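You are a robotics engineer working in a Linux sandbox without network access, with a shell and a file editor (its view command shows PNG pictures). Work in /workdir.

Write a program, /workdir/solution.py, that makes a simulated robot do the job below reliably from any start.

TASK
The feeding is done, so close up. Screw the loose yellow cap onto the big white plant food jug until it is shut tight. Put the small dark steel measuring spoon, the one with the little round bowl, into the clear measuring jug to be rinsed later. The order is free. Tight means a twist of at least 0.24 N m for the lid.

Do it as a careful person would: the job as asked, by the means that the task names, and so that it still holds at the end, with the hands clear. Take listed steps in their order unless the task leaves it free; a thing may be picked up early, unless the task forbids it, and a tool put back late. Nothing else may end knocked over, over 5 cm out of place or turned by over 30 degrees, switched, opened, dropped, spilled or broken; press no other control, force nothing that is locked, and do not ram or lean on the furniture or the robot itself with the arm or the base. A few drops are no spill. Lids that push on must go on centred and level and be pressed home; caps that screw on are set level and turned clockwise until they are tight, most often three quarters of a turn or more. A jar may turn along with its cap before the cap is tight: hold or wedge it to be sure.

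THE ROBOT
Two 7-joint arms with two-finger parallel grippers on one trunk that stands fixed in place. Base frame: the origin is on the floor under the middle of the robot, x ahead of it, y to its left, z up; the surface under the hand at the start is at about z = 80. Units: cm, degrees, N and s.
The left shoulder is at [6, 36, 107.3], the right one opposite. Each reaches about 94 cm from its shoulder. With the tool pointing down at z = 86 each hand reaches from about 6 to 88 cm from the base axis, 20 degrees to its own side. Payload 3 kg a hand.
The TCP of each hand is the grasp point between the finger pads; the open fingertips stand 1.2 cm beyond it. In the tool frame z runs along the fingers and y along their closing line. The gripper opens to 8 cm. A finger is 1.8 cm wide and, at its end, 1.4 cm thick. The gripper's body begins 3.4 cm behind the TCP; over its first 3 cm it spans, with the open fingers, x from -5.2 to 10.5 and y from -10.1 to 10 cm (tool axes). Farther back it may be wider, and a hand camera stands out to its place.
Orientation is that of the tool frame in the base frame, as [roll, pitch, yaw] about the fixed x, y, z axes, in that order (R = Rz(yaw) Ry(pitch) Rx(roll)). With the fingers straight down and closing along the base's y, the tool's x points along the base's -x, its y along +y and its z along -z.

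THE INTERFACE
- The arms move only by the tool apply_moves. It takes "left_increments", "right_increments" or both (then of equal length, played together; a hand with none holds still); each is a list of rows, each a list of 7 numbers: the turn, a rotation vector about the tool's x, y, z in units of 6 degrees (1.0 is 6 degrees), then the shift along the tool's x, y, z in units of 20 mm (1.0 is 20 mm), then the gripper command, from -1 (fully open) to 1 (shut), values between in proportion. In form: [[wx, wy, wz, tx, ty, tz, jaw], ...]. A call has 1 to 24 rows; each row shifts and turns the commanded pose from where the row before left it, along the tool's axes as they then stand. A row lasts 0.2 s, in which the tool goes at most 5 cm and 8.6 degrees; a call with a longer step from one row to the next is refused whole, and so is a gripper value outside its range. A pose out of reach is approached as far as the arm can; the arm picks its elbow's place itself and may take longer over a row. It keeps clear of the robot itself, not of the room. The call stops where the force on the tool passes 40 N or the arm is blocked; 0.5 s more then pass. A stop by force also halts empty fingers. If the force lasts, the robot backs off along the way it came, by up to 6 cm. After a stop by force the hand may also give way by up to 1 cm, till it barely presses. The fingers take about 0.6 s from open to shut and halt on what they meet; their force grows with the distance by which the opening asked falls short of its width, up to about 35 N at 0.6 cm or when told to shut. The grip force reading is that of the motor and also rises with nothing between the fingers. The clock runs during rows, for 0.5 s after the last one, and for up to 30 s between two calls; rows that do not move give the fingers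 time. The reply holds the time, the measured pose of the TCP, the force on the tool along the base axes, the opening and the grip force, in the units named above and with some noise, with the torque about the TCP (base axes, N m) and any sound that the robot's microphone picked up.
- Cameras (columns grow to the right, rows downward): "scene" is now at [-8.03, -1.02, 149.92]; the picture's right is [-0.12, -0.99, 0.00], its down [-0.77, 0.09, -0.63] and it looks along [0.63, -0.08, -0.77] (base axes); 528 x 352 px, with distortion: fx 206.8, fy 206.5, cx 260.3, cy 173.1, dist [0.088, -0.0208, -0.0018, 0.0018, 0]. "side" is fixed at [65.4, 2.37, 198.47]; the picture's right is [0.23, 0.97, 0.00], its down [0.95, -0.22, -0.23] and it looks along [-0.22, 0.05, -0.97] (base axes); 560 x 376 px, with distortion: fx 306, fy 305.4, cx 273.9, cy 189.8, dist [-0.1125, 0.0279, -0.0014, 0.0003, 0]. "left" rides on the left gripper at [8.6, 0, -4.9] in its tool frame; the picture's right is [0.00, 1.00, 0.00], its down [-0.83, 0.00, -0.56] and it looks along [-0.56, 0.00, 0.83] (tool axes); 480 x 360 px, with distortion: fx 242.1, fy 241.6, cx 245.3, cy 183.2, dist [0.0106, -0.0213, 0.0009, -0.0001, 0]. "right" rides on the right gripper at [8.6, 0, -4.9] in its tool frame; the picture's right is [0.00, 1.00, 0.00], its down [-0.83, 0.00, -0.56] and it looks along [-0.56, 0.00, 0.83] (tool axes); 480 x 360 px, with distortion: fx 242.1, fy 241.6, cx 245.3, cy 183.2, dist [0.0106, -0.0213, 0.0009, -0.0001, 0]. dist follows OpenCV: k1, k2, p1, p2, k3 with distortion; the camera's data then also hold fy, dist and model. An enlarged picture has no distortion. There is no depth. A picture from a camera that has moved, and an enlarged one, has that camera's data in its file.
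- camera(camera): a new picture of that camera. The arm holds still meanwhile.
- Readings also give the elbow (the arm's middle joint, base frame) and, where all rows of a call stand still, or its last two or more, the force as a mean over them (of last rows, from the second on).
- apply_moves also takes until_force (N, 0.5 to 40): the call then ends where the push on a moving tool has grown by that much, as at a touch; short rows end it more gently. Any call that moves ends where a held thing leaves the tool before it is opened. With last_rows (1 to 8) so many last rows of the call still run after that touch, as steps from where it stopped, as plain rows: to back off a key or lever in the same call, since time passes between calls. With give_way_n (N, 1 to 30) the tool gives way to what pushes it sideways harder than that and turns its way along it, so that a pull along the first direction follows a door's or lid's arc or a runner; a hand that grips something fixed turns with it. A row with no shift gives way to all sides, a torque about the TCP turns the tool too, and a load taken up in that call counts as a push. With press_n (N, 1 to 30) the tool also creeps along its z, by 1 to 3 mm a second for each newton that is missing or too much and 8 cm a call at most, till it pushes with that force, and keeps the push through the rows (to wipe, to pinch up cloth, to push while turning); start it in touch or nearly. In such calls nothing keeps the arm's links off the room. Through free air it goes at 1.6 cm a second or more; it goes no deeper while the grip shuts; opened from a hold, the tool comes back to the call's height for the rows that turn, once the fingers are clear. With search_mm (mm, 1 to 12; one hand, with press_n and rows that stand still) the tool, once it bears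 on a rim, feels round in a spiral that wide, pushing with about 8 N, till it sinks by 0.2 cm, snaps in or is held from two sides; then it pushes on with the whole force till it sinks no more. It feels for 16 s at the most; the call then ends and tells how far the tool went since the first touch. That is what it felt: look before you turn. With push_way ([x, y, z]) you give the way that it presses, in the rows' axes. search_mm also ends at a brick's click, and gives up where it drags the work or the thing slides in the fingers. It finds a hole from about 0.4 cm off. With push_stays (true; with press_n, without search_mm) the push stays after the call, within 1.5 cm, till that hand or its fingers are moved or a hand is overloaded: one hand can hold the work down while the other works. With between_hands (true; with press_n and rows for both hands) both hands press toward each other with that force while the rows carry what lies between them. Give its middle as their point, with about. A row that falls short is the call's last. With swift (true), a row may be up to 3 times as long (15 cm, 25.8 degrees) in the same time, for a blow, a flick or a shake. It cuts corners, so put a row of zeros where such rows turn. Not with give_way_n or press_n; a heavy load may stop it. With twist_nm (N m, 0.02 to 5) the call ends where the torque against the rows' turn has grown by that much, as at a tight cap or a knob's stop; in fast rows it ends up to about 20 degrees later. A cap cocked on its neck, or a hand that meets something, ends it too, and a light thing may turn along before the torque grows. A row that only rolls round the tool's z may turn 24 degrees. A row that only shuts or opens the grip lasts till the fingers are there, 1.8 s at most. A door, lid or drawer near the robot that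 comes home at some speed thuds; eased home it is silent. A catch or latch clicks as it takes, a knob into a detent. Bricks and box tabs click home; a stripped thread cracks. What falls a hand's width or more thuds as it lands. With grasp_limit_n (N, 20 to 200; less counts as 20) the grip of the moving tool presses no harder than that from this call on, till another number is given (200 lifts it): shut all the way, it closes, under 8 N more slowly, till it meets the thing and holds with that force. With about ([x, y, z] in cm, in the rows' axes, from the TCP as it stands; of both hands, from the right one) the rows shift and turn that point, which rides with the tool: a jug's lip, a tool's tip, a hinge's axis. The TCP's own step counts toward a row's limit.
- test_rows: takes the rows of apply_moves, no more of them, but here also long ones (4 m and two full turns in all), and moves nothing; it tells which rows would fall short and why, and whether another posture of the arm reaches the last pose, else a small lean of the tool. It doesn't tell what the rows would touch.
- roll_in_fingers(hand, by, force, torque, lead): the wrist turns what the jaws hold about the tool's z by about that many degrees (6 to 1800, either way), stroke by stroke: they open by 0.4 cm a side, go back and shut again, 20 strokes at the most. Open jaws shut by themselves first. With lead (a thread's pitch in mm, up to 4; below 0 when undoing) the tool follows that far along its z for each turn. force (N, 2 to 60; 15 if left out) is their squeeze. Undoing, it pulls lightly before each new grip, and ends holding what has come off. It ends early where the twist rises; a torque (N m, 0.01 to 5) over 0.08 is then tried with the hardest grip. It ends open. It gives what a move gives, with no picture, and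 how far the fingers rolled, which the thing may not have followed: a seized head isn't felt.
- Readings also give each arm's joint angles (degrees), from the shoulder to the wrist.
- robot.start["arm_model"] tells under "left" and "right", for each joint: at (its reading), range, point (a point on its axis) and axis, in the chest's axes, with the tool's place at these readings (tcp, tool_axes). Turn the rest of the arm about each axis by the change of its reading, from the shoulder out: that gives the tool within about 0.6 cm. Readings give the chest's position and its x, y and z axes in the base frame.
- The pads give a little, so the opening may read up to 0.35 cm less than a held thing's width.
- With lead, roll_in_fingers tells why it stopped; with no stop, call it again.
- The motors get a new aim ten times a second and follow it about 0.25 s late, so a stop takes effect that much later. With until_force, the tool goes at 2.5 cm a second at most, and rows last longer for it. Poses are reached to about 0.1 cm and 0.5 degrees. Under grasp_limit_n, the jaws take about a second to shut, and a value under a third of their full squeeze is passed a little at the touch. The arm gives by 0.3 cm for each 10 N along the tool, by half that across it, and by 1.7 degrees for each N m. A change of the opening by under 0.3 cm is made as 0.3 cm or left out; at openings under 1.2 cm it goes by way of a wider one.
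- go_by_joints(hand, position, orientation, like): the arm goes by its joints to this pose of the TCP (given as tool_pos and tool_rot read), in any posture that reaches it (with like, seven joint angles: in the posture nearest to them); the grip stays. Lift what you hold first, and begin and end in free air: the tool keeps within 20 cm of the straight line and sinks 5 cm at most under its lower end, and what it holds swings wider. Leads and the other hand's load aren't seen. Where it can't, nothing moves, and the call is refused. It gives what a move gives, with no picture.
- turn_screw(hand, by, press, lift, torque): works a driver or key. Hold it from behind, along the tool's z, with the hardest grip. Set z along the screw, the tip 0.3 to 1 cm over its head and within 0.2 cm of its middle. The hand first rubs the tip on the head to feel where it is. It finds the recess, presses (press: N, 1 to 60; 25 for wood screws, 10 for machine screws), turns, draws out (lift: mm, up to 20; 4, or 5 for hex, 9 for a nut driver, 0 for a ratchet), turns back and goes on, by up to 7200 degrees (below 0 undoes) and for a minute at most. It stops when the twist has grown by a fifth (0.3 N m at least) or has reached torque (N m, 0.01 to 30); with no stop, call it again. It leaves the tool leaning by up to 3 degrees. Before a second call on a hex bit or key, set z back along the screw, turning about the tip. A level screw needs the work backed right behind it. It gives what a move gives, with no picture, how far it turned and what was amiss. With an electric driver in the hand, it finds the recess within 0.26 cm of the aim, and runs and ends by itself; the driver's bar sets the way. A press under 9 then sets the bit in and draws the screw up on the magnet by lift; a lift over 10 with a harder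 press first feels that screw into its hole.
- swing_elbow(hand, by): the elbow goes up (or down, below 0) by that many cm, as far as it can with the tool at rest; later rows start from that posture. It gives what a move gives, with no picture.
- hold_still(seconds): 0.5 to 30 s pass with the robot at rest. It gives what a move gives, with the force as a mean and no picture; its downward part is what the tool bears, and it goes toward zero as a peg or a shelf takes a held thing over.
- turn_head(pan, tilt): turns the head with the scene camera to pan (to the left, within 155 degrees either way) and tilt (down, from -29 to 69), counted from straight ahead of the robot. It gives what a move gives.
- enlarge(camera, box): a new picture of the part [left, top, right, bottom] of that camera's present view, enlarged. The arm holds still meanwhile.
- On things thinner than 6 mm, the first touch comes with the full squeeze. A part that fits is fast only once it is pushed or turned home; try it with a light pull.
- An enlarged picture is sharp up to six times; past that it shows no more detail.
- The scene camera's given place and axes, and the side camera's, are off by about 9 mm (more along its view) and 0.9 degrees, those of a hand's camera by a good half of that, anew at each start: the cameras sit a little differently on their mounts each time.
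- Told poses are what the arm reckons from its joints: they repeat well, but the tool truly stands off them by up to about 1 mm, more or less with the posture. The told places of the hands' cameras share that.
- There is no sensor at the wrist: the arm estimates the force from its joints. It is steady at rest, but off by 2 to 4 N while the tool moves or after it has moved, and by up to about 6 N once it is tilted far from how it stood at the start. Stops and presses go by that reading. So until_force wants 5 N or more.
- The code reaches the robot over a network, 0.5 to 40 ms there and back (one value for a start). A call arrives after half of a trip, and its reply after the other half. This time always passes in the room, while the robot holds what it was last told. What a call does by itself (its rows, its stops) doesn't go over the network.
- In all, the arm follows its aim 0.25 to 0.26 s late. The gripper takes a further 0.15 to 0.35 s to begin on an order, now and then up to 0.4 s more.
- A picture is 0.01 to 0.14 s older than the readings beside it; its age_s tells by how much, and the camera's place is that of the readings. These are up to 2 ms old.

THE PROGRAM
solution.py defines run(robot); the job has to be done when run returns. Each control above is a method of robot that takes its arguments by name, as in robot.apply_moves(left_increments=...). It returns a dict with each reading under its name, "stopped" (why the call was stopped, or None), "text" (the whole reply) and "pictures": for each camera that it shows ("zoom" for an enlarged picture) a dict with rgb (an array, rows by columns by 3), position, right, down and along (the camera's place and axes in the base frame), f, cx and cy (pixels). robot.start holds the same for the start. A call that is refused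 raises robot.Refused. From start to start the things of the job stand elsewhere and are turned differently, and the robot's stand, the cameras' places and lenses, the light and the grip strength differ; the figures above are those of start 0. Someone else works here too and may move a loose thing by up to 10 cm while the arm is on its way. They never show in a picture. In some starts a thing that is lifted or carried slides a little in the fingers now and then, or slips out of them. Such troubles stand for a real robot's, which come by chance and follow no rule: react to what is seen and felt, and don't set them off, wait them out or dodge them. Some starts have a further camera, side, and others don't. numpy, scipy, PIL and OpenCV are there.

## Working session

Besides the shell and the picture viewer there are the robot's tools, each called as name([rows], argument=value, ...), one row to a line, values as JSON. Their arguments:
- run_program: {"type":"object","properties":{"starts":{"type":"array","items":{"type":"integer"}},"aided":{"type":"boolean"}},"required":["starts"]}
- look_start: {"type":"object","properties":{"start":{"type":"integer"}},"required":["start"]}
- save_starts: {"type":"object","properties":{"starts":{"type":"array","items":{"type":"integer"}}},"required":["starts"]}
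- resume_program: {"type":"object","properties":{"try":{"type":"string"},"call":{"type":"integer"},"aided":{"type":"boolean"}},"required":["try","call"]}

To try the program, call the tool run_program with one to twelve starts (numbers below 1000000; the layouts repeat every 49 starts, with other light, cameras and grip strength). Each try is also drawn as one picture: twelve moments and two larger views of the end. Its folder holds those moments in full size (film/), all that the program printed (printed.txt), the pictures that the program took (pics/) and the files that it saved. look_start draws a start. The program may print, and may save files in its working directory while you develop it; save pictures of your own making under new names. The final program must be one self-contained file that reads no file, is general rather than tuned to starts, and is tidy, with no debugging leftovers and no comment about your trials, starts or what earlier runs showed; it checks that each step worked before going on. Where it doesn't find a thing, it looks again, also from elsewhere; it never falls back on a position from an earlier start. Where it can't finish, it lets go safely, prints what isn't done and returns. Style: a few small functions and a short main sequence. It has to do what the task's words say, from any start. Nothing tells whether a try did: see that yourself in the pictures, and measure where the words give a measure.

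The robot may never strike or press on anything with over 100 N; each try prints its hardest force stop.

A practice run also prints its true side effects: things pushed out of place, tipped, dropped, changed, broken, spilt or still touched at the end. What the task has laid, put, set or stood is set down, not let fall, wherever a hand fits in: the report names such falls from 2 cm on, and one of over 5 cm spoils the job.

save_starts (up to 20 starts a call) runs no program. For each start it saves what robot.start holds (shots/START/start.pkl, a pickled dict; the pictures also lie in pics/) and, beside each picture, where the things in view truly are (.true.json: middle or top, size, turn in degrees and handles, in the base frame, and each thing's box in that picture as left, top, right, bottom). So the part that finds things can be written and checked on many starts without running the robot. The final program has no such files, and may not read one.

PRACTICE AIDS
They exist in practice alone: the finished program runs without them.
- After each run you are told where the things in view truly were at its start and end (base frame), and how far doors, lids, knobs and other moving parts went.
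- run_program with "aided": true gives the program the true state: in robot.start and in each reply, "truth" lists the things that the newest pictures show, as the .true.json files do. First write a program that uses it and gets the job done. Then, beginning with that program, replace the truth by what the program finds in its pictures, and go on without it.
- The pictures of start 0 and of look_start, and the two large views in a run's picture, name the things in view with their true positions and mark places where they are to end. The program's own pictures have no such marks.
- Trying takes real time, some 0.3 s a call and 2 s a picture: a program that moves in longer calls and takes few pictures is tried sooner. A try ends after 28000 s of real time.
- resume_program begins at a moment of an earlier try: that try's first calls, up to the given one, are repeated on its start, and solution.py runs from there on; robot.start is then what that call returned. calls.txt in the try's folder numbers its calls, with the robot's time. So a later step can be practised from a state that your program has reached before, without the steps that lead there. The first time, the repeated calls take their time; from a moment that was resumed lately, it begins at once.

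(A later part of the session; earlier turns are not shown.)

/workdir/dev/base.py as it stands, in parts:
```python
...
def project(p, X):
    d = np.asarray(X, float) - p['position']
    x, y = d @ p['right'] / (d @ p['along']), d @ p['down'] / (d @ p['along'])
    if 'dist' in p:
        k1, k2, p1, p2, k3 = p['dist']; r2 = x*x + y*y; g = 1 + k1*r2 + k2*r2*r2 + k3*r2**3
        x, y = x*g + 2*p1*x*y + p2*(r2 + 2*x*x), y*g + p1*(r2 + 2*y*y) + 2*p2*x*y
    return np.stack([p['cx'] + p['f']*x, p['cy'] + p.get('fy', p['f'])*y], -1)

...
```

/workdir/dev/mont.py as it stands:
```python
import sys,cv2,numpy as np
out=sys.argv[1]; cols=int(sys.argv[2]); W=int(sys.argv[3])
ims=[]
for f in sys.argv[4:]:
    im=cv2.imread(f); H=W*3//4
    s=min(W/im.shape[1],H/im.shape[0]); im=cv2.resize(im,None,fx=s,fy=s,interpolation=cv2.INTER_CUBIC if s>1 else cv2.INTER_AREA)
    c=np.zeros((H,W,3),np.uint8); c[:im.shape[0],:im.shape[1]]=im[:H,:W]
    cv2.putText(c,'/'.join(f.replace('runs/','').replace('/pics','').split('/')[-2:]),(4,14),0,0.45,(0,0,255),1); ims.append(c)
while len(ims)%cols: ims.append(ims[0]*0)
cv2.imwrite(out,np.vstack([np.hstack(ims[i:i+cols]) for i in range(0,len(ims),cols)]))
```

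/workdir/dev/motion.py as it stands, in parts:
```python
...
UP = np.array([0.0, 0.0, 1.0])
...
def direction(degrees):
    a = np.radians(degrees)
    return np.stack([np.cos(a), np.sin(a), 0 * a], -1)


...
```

View /workdir/dev/a.png

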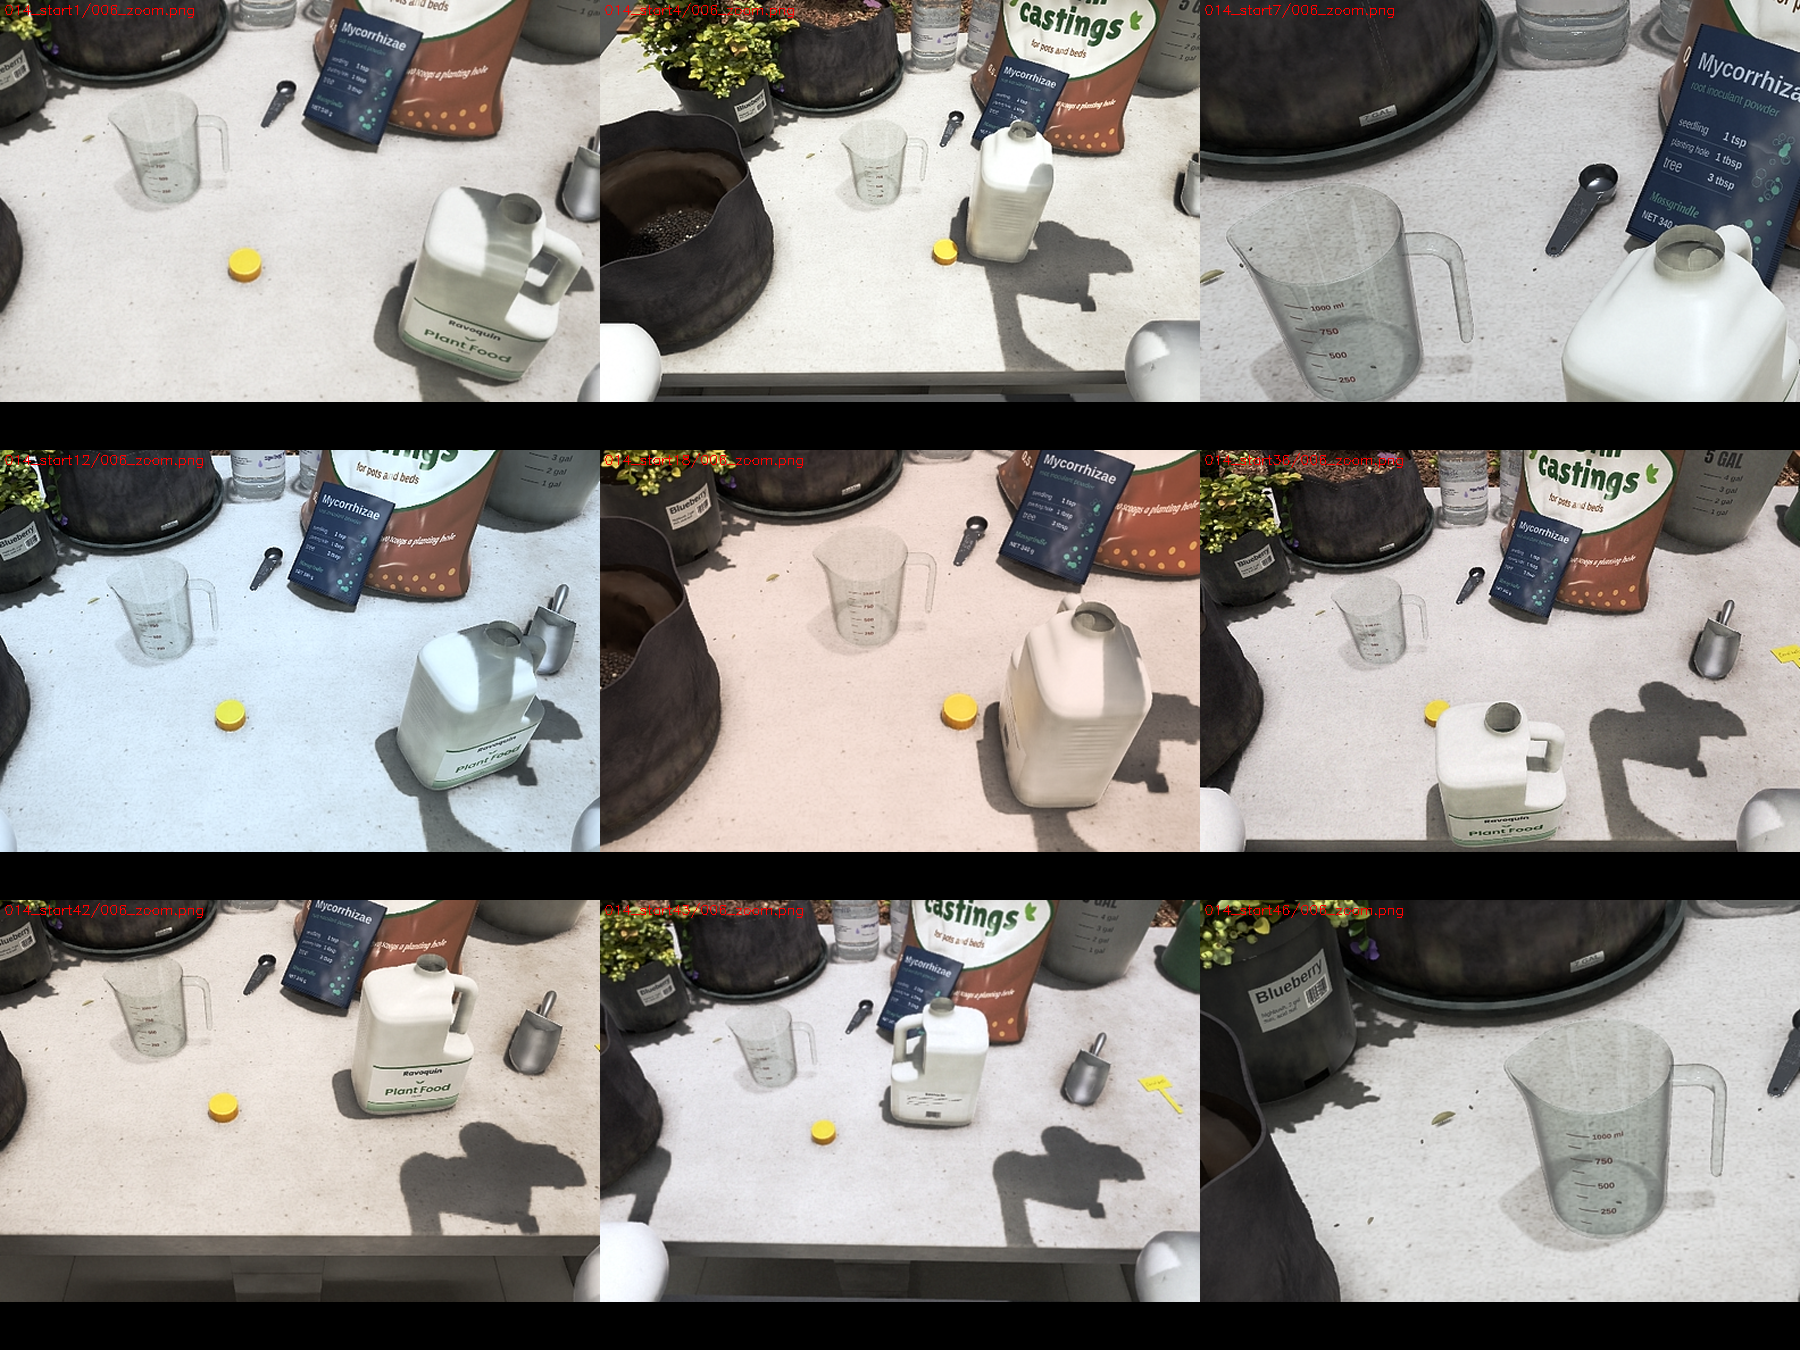

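View /workdir/dev/b.png

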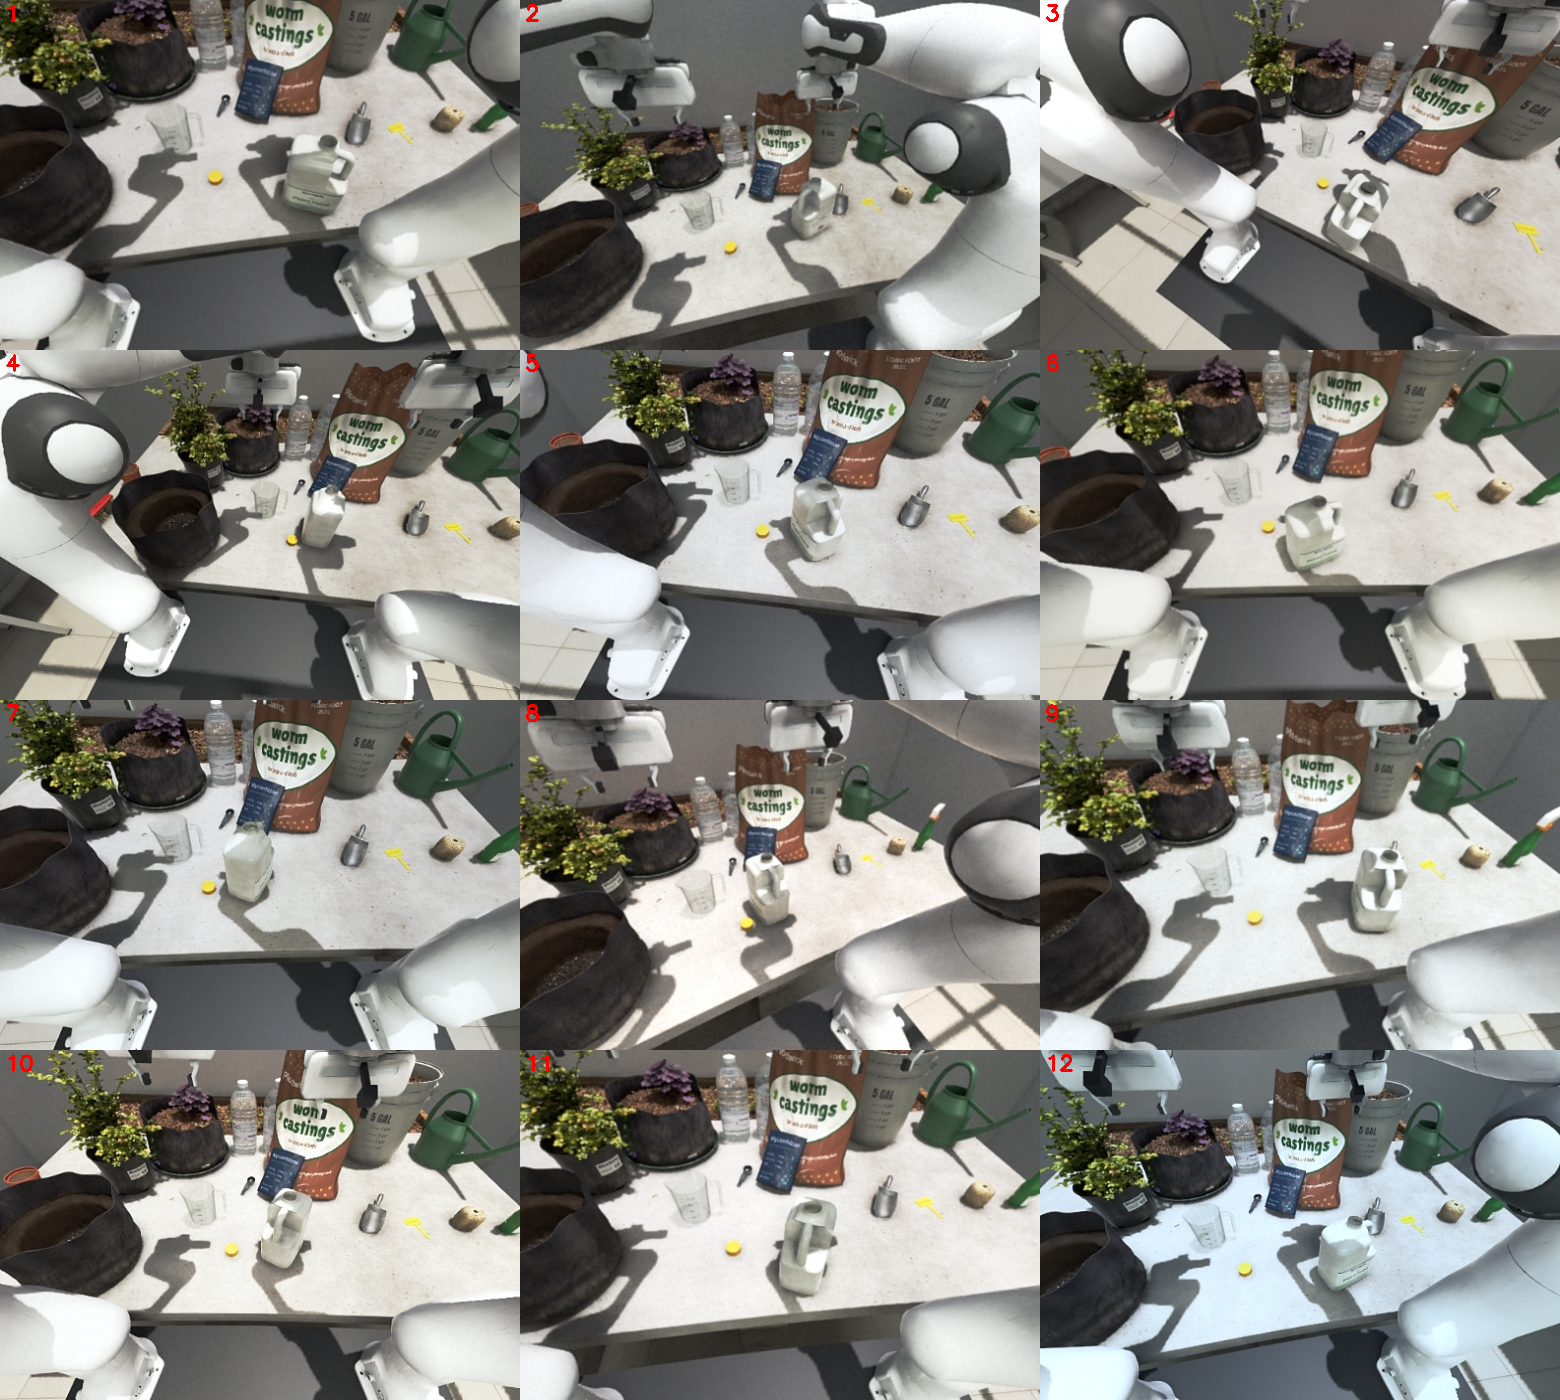

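```bash
cd /workdir && python3 dev/mont.py dev/a.png 3 600 runs/005_start0/pics/{026_right,029_right,033_right,038_right,043_left,047_left,051_left,054_left}.png runs/012_start11/pics/014_left.png; ls runs/006_start11/pics runs/007_start11/pics | grep png | tr '\n' ' '
```

```text
000_left.png 000_right.png 000_scene.png 000_side.png 005_left.png 006_zoom.png 009_left.png 015_left.png 019_scene.png 020_zoom.png 034_scene.png 035_zoom.png 036_scene.png 000_left.png 000_right.png 000_scene.png 000_side.png 005_left.png 006_zoom.png 009_left.png 014_left.png 018_scene.png 019_zoom.png 032_scene.png 033_zoom.png 
```

View /workdir/dev/a.png

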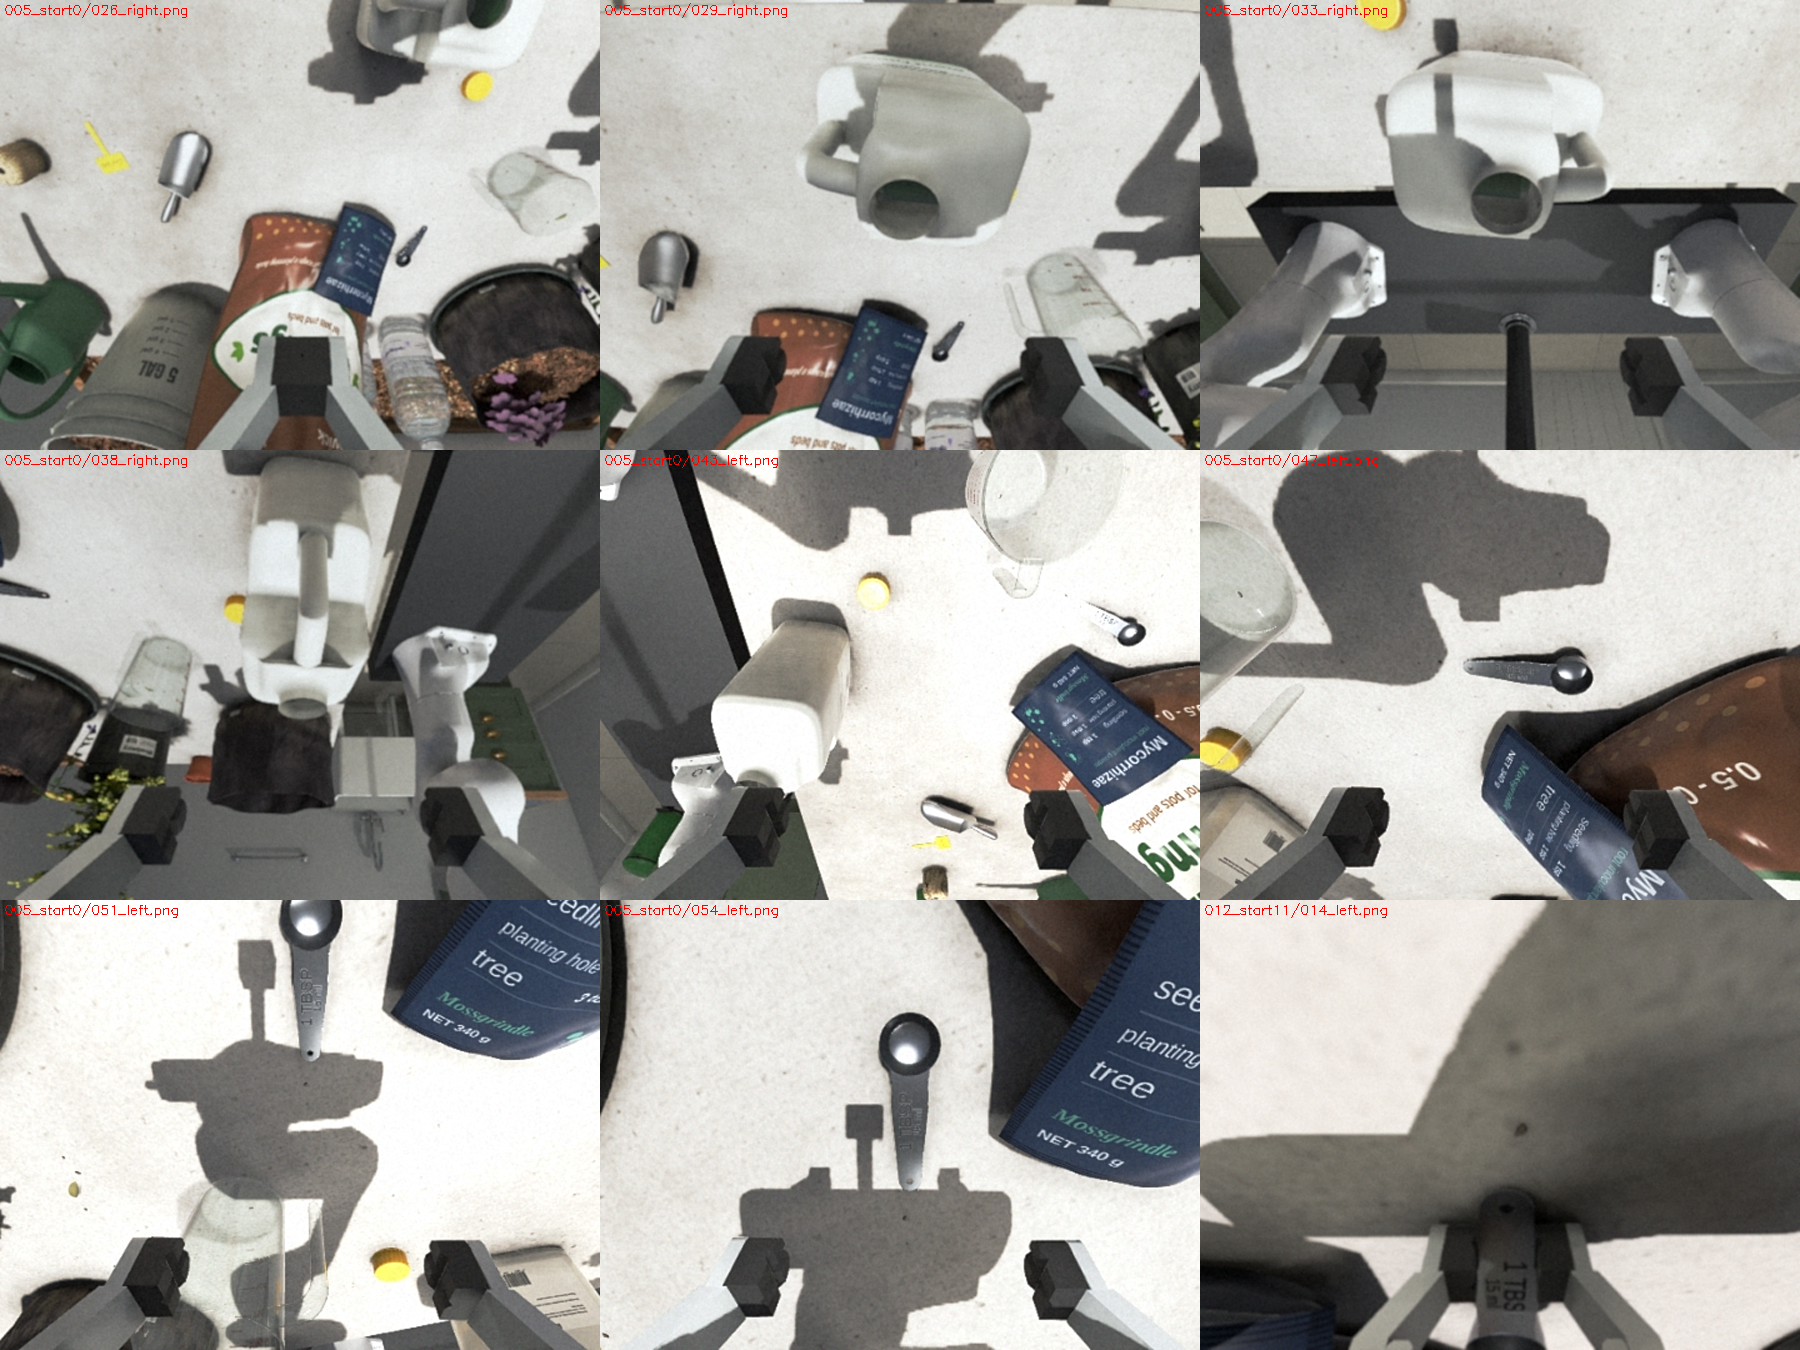

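```bash
cd /workdir && cat > dev/t5.py <<'E'
import cv2,numpy as np,pickle,sys
sys.path.insert(0,'dev')
from base import project
from scipy.spatial.transform import Rotation as Rot
ims=[]
for s,h in [(0,'left'),(1,'right'),(2,'left'),(3,'right'),(4,'left'),(5,'right'),(6,'left'),(7,'left')]:
    st=pickle.load(open(f'shots/{s}/start.pkl','rb')); p=st['pictures'][h]
    R=Rot.from_euler('xyz',st[h+'_tool_rot'],degrees=True).as_matrix(); t=np.array(st[h+'_tool_pos'])
    print(s,h,p['rgb'].shape,p['f'],p['cx'],p['cy'],np.round((p['position']-t)@R,2),np.round(np.array(p['along'])@R,3),st[h+'_width'],list(p.keys()))
    u,v=project(p,t).astype(int)
    k=3
    im=cv2.resize(p['rgb'][...,::-1],None,fx=k,fy=k,interpolation=cv2.INTER_CUBIC)
    im=(255*(im/255.)**0.6).astype(np.uint8)
    for x in(-.9,.9):
      for y in(-4,4,-5.4,5.4):
        for z in (1.2,-1.2):
            a,b=(project(p,t+R@[x,y,z])+.5)*k
            cv2.circle(im,(int(a),int(b)),2,(0,0,255),-1)
    im=cv2.copyMakeBorder(im,0,300,300,300,0)
    ims.append(im[(v-50)*k:(v+60)*k,(u-150)*k+300:(u+150)*k+300])
cv2.imwrite('dev/a.png',np.vstack([np.hstack(ims[i:i+2]) for i in range(0,8,2)]))
E
python3 dev/t5.py
```

```text
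0 left (360, 480, 3) 242.1 245.3 183.2 [ 8.6  -0.03 -4.91] [-0.563  0.     0.827] 7.99 ['position', 'right', 'down', 'along', 'f', 'cx', 'cy', 'fy', 'dist', 'model', 'age_s', 'rgb']
1 right (360, 480, 3) 242.1 245.3 183.2 [ 8.55  0.01 -4.88] [-0.563 -0.     0.827] 7.99 ['position', 'right', 'down', 'along', 'f', 'cx', 'cy', 'fy', 'dist', 'model', 'age_s', 'rgb']
2 left (360, 480, 3) 242.1 245.3 183.2 [ 8.55 -0.04 -4.9 ] [-0.562  0.002  0.827] 7.99 ['position', 'right', 'down', 'along', 'f', 'cx', 'cy', 'fy', 'dist', 'model', 'age_s', 'rgb']
3 right (360, 480, 3) 242.1 245.3 183.2 [ 8.66  0.05 -4.89] [-0.562 -0.001  0.827] 8.01 ['position', 'right', 'down', 'along', 'f', 'cx', 'cy', 'fy', 'dist', 'model', 'age_s', 'rgb']
4 left (360, 480, 3) 242.1 245.3 183.2 [ 8.53 -0.01 -4.86] [-0.561  0.001  0.828] 8.0 ['position', 'right', 'down', 'along', 'f', 'cx', 'cy', 'fy', 'dist', 'model', 'age_s', 'rgb']
5 right (360, 480, 3) 242.1 245.3 183.2 [ 8.65 -0.07 -4.88] [-0.562 -0.     0.827] 8.0 ['position', 'right', 'down', 'along', 'f', 'cx', 'cy', 'fy', 'dist', 'model', 'age_s', 'rgb']
6 left (360, 480, 3) 242.1 245.3 183.2 [ 8.64  0.04 -4.87] [-0.562 -0.001  0.827] 8.01 ['position', 'right', 'down', 'along', 'f', 'cx', 'cy', 'fy', 'dist', 'model', 'age_s', 'rgb']
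7 left (360, 480, 3) 242.1 245.3 183.2 [ 8.54 -0.06 -4.88] [-0.561  0.002  0.828] 8.0 ['position', 'right', 'down', 'along', 'f', 'cx', 'cy', 'fy', 'dist', 'model', 'age_s', 'rgb']
```

View /workdir/dev/a.png

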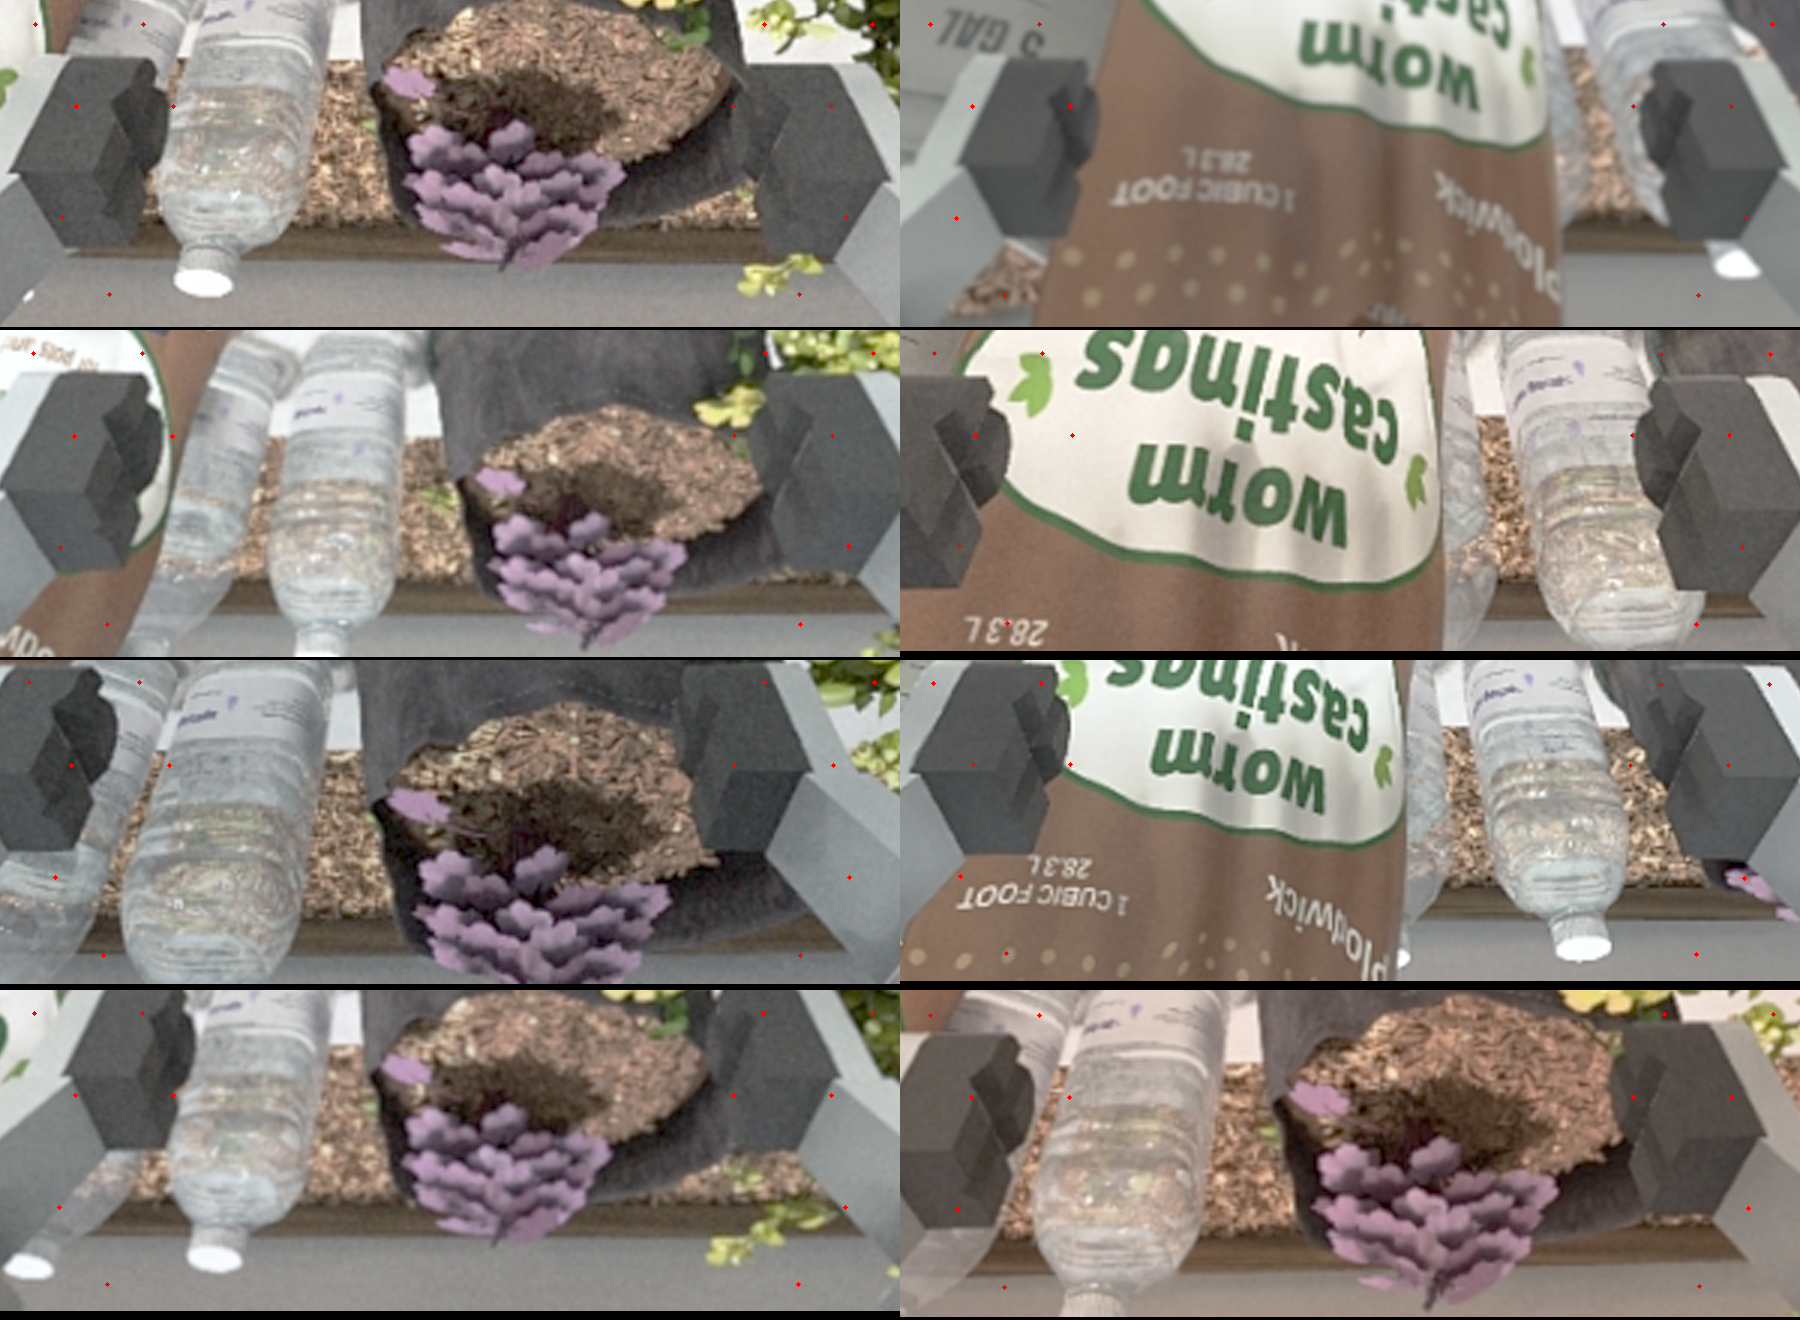

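```bash
cd /workdir && cat > dev/t6.py <<'E'
import cv2,numpy as np,pickle,sys
sys.path.insert(0,'dev')
from base import project
from scipy.spatial.transform import Rotation as Rot
res=.02
ys=np.arange(-9,9.001,res); zs=np.arange(2,-4.001,-res)
def plane(p,d=np.zeros(3),x=.9):
    q=dict(p); q['position']=np.array([8.6,0,-4.9])+d; a=np.array([-0.5623,0,0.8269]); q['along']=a; q['right']=np.array([0,1.,0]); q['down']=np.cross(a,q['right'])
    X=np.stack(np.broadcast_arrays(x,ys[None],zs[:,None]),-1)
    uv=project(q,X).astype(np.float32)
    return cv2.remap(p['rgb'],uv[...,0],uv[...,1],cv2.INTER_CUBIC)
if __name__=='__main__':
    st=pickle.load(open(f'shots/3/start.pkl','rb')); 
    out=[]
    for s,h in[(3,'right'),(7,'left'),(5,'right')]:
        p=pickle.load(open(f'shots/{s}/start.pkl','rb'))['pictures'][h]
        im=(255*(plane(p)[...,::-1]/255.)**.6).astype(np.uint8).copy()
        for y in range(-9,10):
            for z in range(-4,3): cv2.circle(im,(int((y+9)/res),int((2-z)/res)),2,(0,0,255) if y and z else (255,0,0),-1)
        out.append(im)
    cv2.imwrite('dev/a.png',cv2.resize(np.vstack(out),None,fx=1.6,fy=1.6))
E
python3 dev/t6.py
```

```text
(no output)
```

View /workdir/dev/a.png

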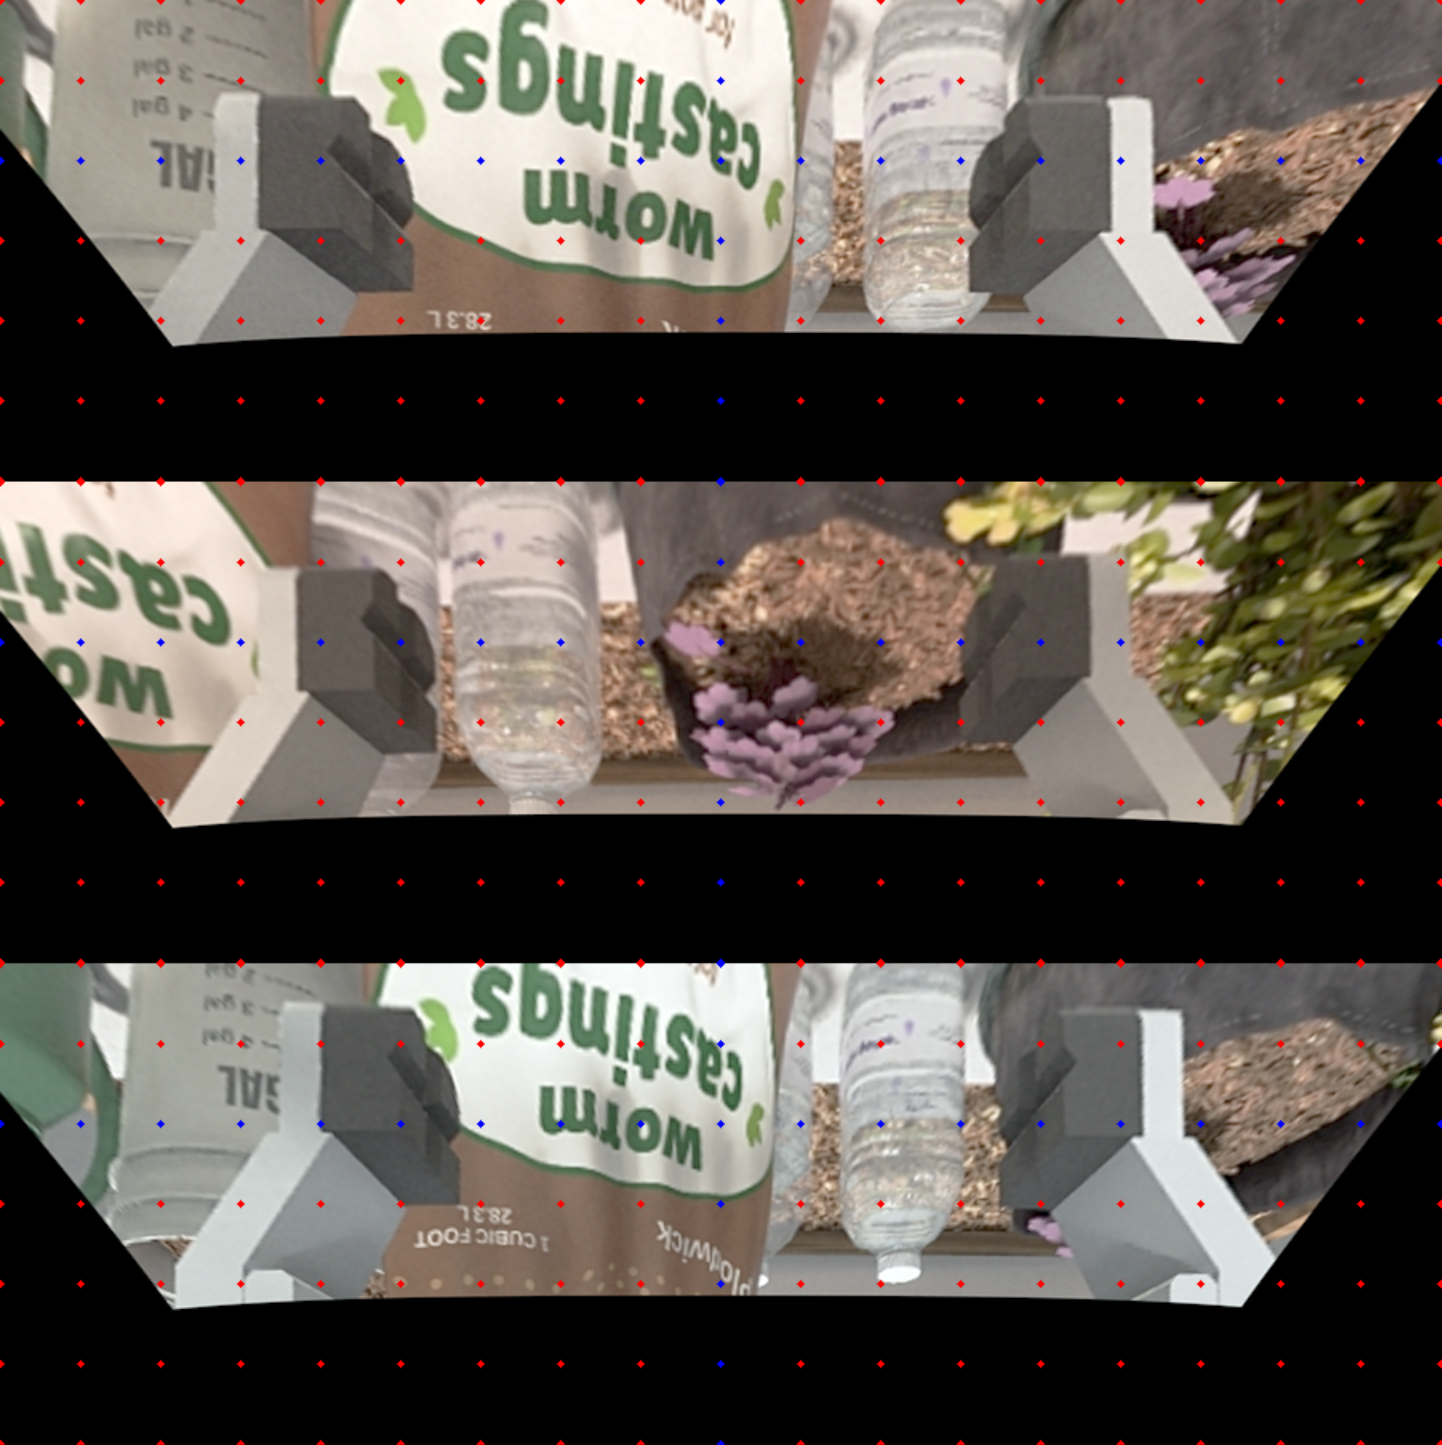

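```bash
cd /workdir && cat > dev/see.py <<'E'
from motion import *

def strokes(corners):
    return np.stack([corners[:-1], corners[1:]], 1)

def line(start, end, count=8):
    return strokes(np.linspace(start, end, count + 1))

def ring(radius, height, count=40):
    return strokes(radius * direction(np.linspace(0, 360, count + 1)) + height * UP)

def climb(score, start, steps, rounds=5):
    """Pattern search for the nearest peak of a score that takes many candidates at once."""
    best, moves = np.array(start, float), np.array(list(itertools.product(*[(0, -s, s) if s else (0,) for s in steps])))
    for _ in range(rounds):
        for _ in range(8):
            scores = score(best + moves)
            best = best + moves[scores.argmax()]
            if scores.argmax() == 0:
                break
        moves = moves / 2
    return best, float(scores.max())

class View:
    def __init__(self, picture, shift=0, twist=np.eye(3)):
        self.picture = picture
        self.eye = np.array(picture['position']) + shift
        self.axes = np.array([picture['right'], picture['down'], picture['along']]) @ twist.T
        self.rgb = cv2.GaussianBlur(picture['rgb'].astype(np.float32), (0, 0), 0.8)
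        tensor = ((cv2.Sobel(self.rgb, -1, 0, 1) - 1j * cv2.Sobel(self.rgb, -1, 1, 0)) ** 2).sum(2).conj()
        strength = np.abs(tensor)
        tensor /= strength + cv2.GaussianBlur(strength, (0, 0), 2) + 3 * np.median(strength) + 20
        self.edges = np.dstack([tensor.real, tensor.imag]).astype(np.float32)

    def project(self, points):
        x, y, z = np.moveaxis((points - self.eye).astype(np.float32) @ self.axes.T.astype(np.float32), -1, 0)
        z = np.maximum(z, np.hypot(x, y) / 2 + 1e-3)
        x, y, p = x / z, y / z, self.picture
        k1, k2, p1, p2, k3 = p.get('dist', [0] * 5)
        r = x * x + y * y
        bulge = 1 + r * (k1 + r * (k2 + r * k3)) + 2 * (p1 * y + p2 * x)
        return p['cx'] + p['f'] * (x * bulge + p2 * r) + 1j * (p['cy'] + p.get('fy', p['f']) * (y * bulge + p1 * r))

    def sample(self, image, pixels):
        flat = pixels.reshape(-1, pixels.shape[-1])
        return cv2.remap(image, np.float32(flat.real), np.float32(flat.imag), cv2.INTER_LINEAR).reshape(*pixels.shape, -1)

    def agreement(self, model):
        ends = self.project(model)
        way = np.exp(2j * np.angle(ends[..., 1] - ends[..., 0]))
        edges = self.sample(self.edges, ends.mean(-1))
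        return edges[..., 0] * way.real + edges[..., 1] * way.imag
E
cat > dev/t7.py <<'E'
import sys,pickle,time; sys.path.insert(0,'dev')
from see import *
from t6 import plane
a=np.array([-0.5623,0,0.8269]); r=np.array([0,1.,0]); 
def model(q):
    yp,yo,zt,zb,ys,zs,zf,yb=q
    L=[line((.9,yp,zt),(.9,yp,zb),12),line((.9,yb,zb),(-.9,yb,zf),8),line((.9,yp,zb),(.9,ys,-1.9),6),line((.9,4,zt),(.9,yo,zt),10),line((.9,yo,zt),(.9,yo,zb),6),line((-.9,4,zf),(-.9,yb-.1,zf),6)]
    m=np.vstack(L); return np.vstack([m,m*[1,-1,1]])
V=[]
for s in range(49):
    st=pickle.load(open(f'shots/{s}/start.pkl','rb'))
    for h in('left','right'):
        p=dict(st['pictures'][h]); p.update(position=np.array([8.6,0,-4.9]),along=a,right=r,down=np.cross(a,r)); V.append(View(p))
def posed(M,c):
    R=Rotation.from_rotvec(np.radians(c[:,3:])*a).as_matrix()
    return np.einsum('nij,mkj->nmki',R,M)+c[:,None,None,:3]
def fit(v,M,start=None):
    sc=lambda c:v.agreement(posed(M,c)).mean(-1)
    if start is None:
        g=np.arange(-1.2,1.21,.1); G=np.array(list(itertools.product(g,g,g,[0])))
        S=sc(G); return max((climb(sc,G[i],[.06,.06,.06,.5]) for i in np.argsort(-S)[:4]),key=lambda x:x[1])
    return climb(sc,start,[.03,.03,.03,.3])
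q=np.array([5.05,5.6,.82,-.85,5.8,0,-.85,5.0]); t=time.time()
F=[fit(v,model(q)) for v in V]; print(time.time()-t)
for it in range(4):
    C=np.array([f[0] for f in F]); print(np.round(q,3),'mean',C.mean(0).round(3),'sd',C.std(0).round(2),'score',np.round(np.percentile([f[1] for f in F],[0,5,50,100]),2))
    from scipy.optimize import minimize
    q=minimize(lambda q:-np.mean([v.agreement(posed(model(q),c[None])).mean() for v,c in zip(V,C)]),q,method='Nelder-Mead',options=dict(maxfev=250,initial_simplex=q+np.vstack([np.zeros(8),np.eye(8)*.05]))).x
    F=[fit(v,model(q),c) for v,c in zip(V,C)]
C=np.array([f[0] for f in F]); print(np.round(C[np.argsort([f[1] for f in F])[:8]],2)); print(np.cov(C[:,:3].T).round(3))
pickle.dump((q,C),open('dev/fing.pkl','wb'))
im=np.mean([plane(v.picture,-c[:3]) for v,c in zip(V,C)],0)
im=(255*(im[...,::-1]/255.)**.6).astype(np.uint8).copy(); im=cv2.resize(im,None,fx=2,fy=2)
for y in range(-9,10):
    for z in range(-4,3): cv2.circle(im,(int((y+9)*100),int((2-z)*100)),2,(0,0,255) if y and z else (255,0,0),-1)
cv2.imwrite('dev/a.png',im)
E
python3 dev/t7.py
```

```text
74.39454221725464
[ 5.05  5.6   0.82 -0.85  5.8   0.   -0.85  5.  ] mean [-0.159  0.249  0.361  0.066] sd [0.71 0.77 0.58 0.41] score [0.1  0.12 0.13 0.17]
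[ 5.05e+00  5.60e+00  8.20e-01 -8.50e-01  5.80e+00  2.00e-03 -8.50e-01
  5.00e+00] mean [-0.159  0.249  0.361  0.067] sd [0.71 0.77 0.58 0.41] score [0.1  0.12 0.13 0.17]
[ 5.05e+00  5.60e+00  8.20e-01 -8.50e-01  5.80e+00  2.00e-03 -8.50e-01
  5.00e+00] mean [-0.159  0.249  0.361  0.067] sd [0.71 0.77 0.58 0.41] score [0.1  0.12 0.13 0.17]
[ 5.05   5.6    0.82  -0.85   5.8    0.015 -0.85   5.   ] mean [-0.159  0.249  0.361  0.067] sd [0.71 0.77 0.58 0.41] score [0.1  0.12 0.13 0.17]
[[-0.61 -1.31  1.03 -0.53]
 [-0.03 -0.74 -0.03  0.64]
 [-0.64  0.14  0.67  0.25]
 [ 0.14  0.86  0.38 -0.12]
 [ 0.47  0.37  0.19  0.06]
 [-1.22 -0.14  0.61  0.21]
 [ 0.19  0.8   0.83 -0.24]
 [-0.72  1.18  1.17  0.  ]]
[[ 0.504  0.091 -0.208]
 [ 0.091  0.606 -0.033]
 [-0.208 -0.033  0.336]]
```

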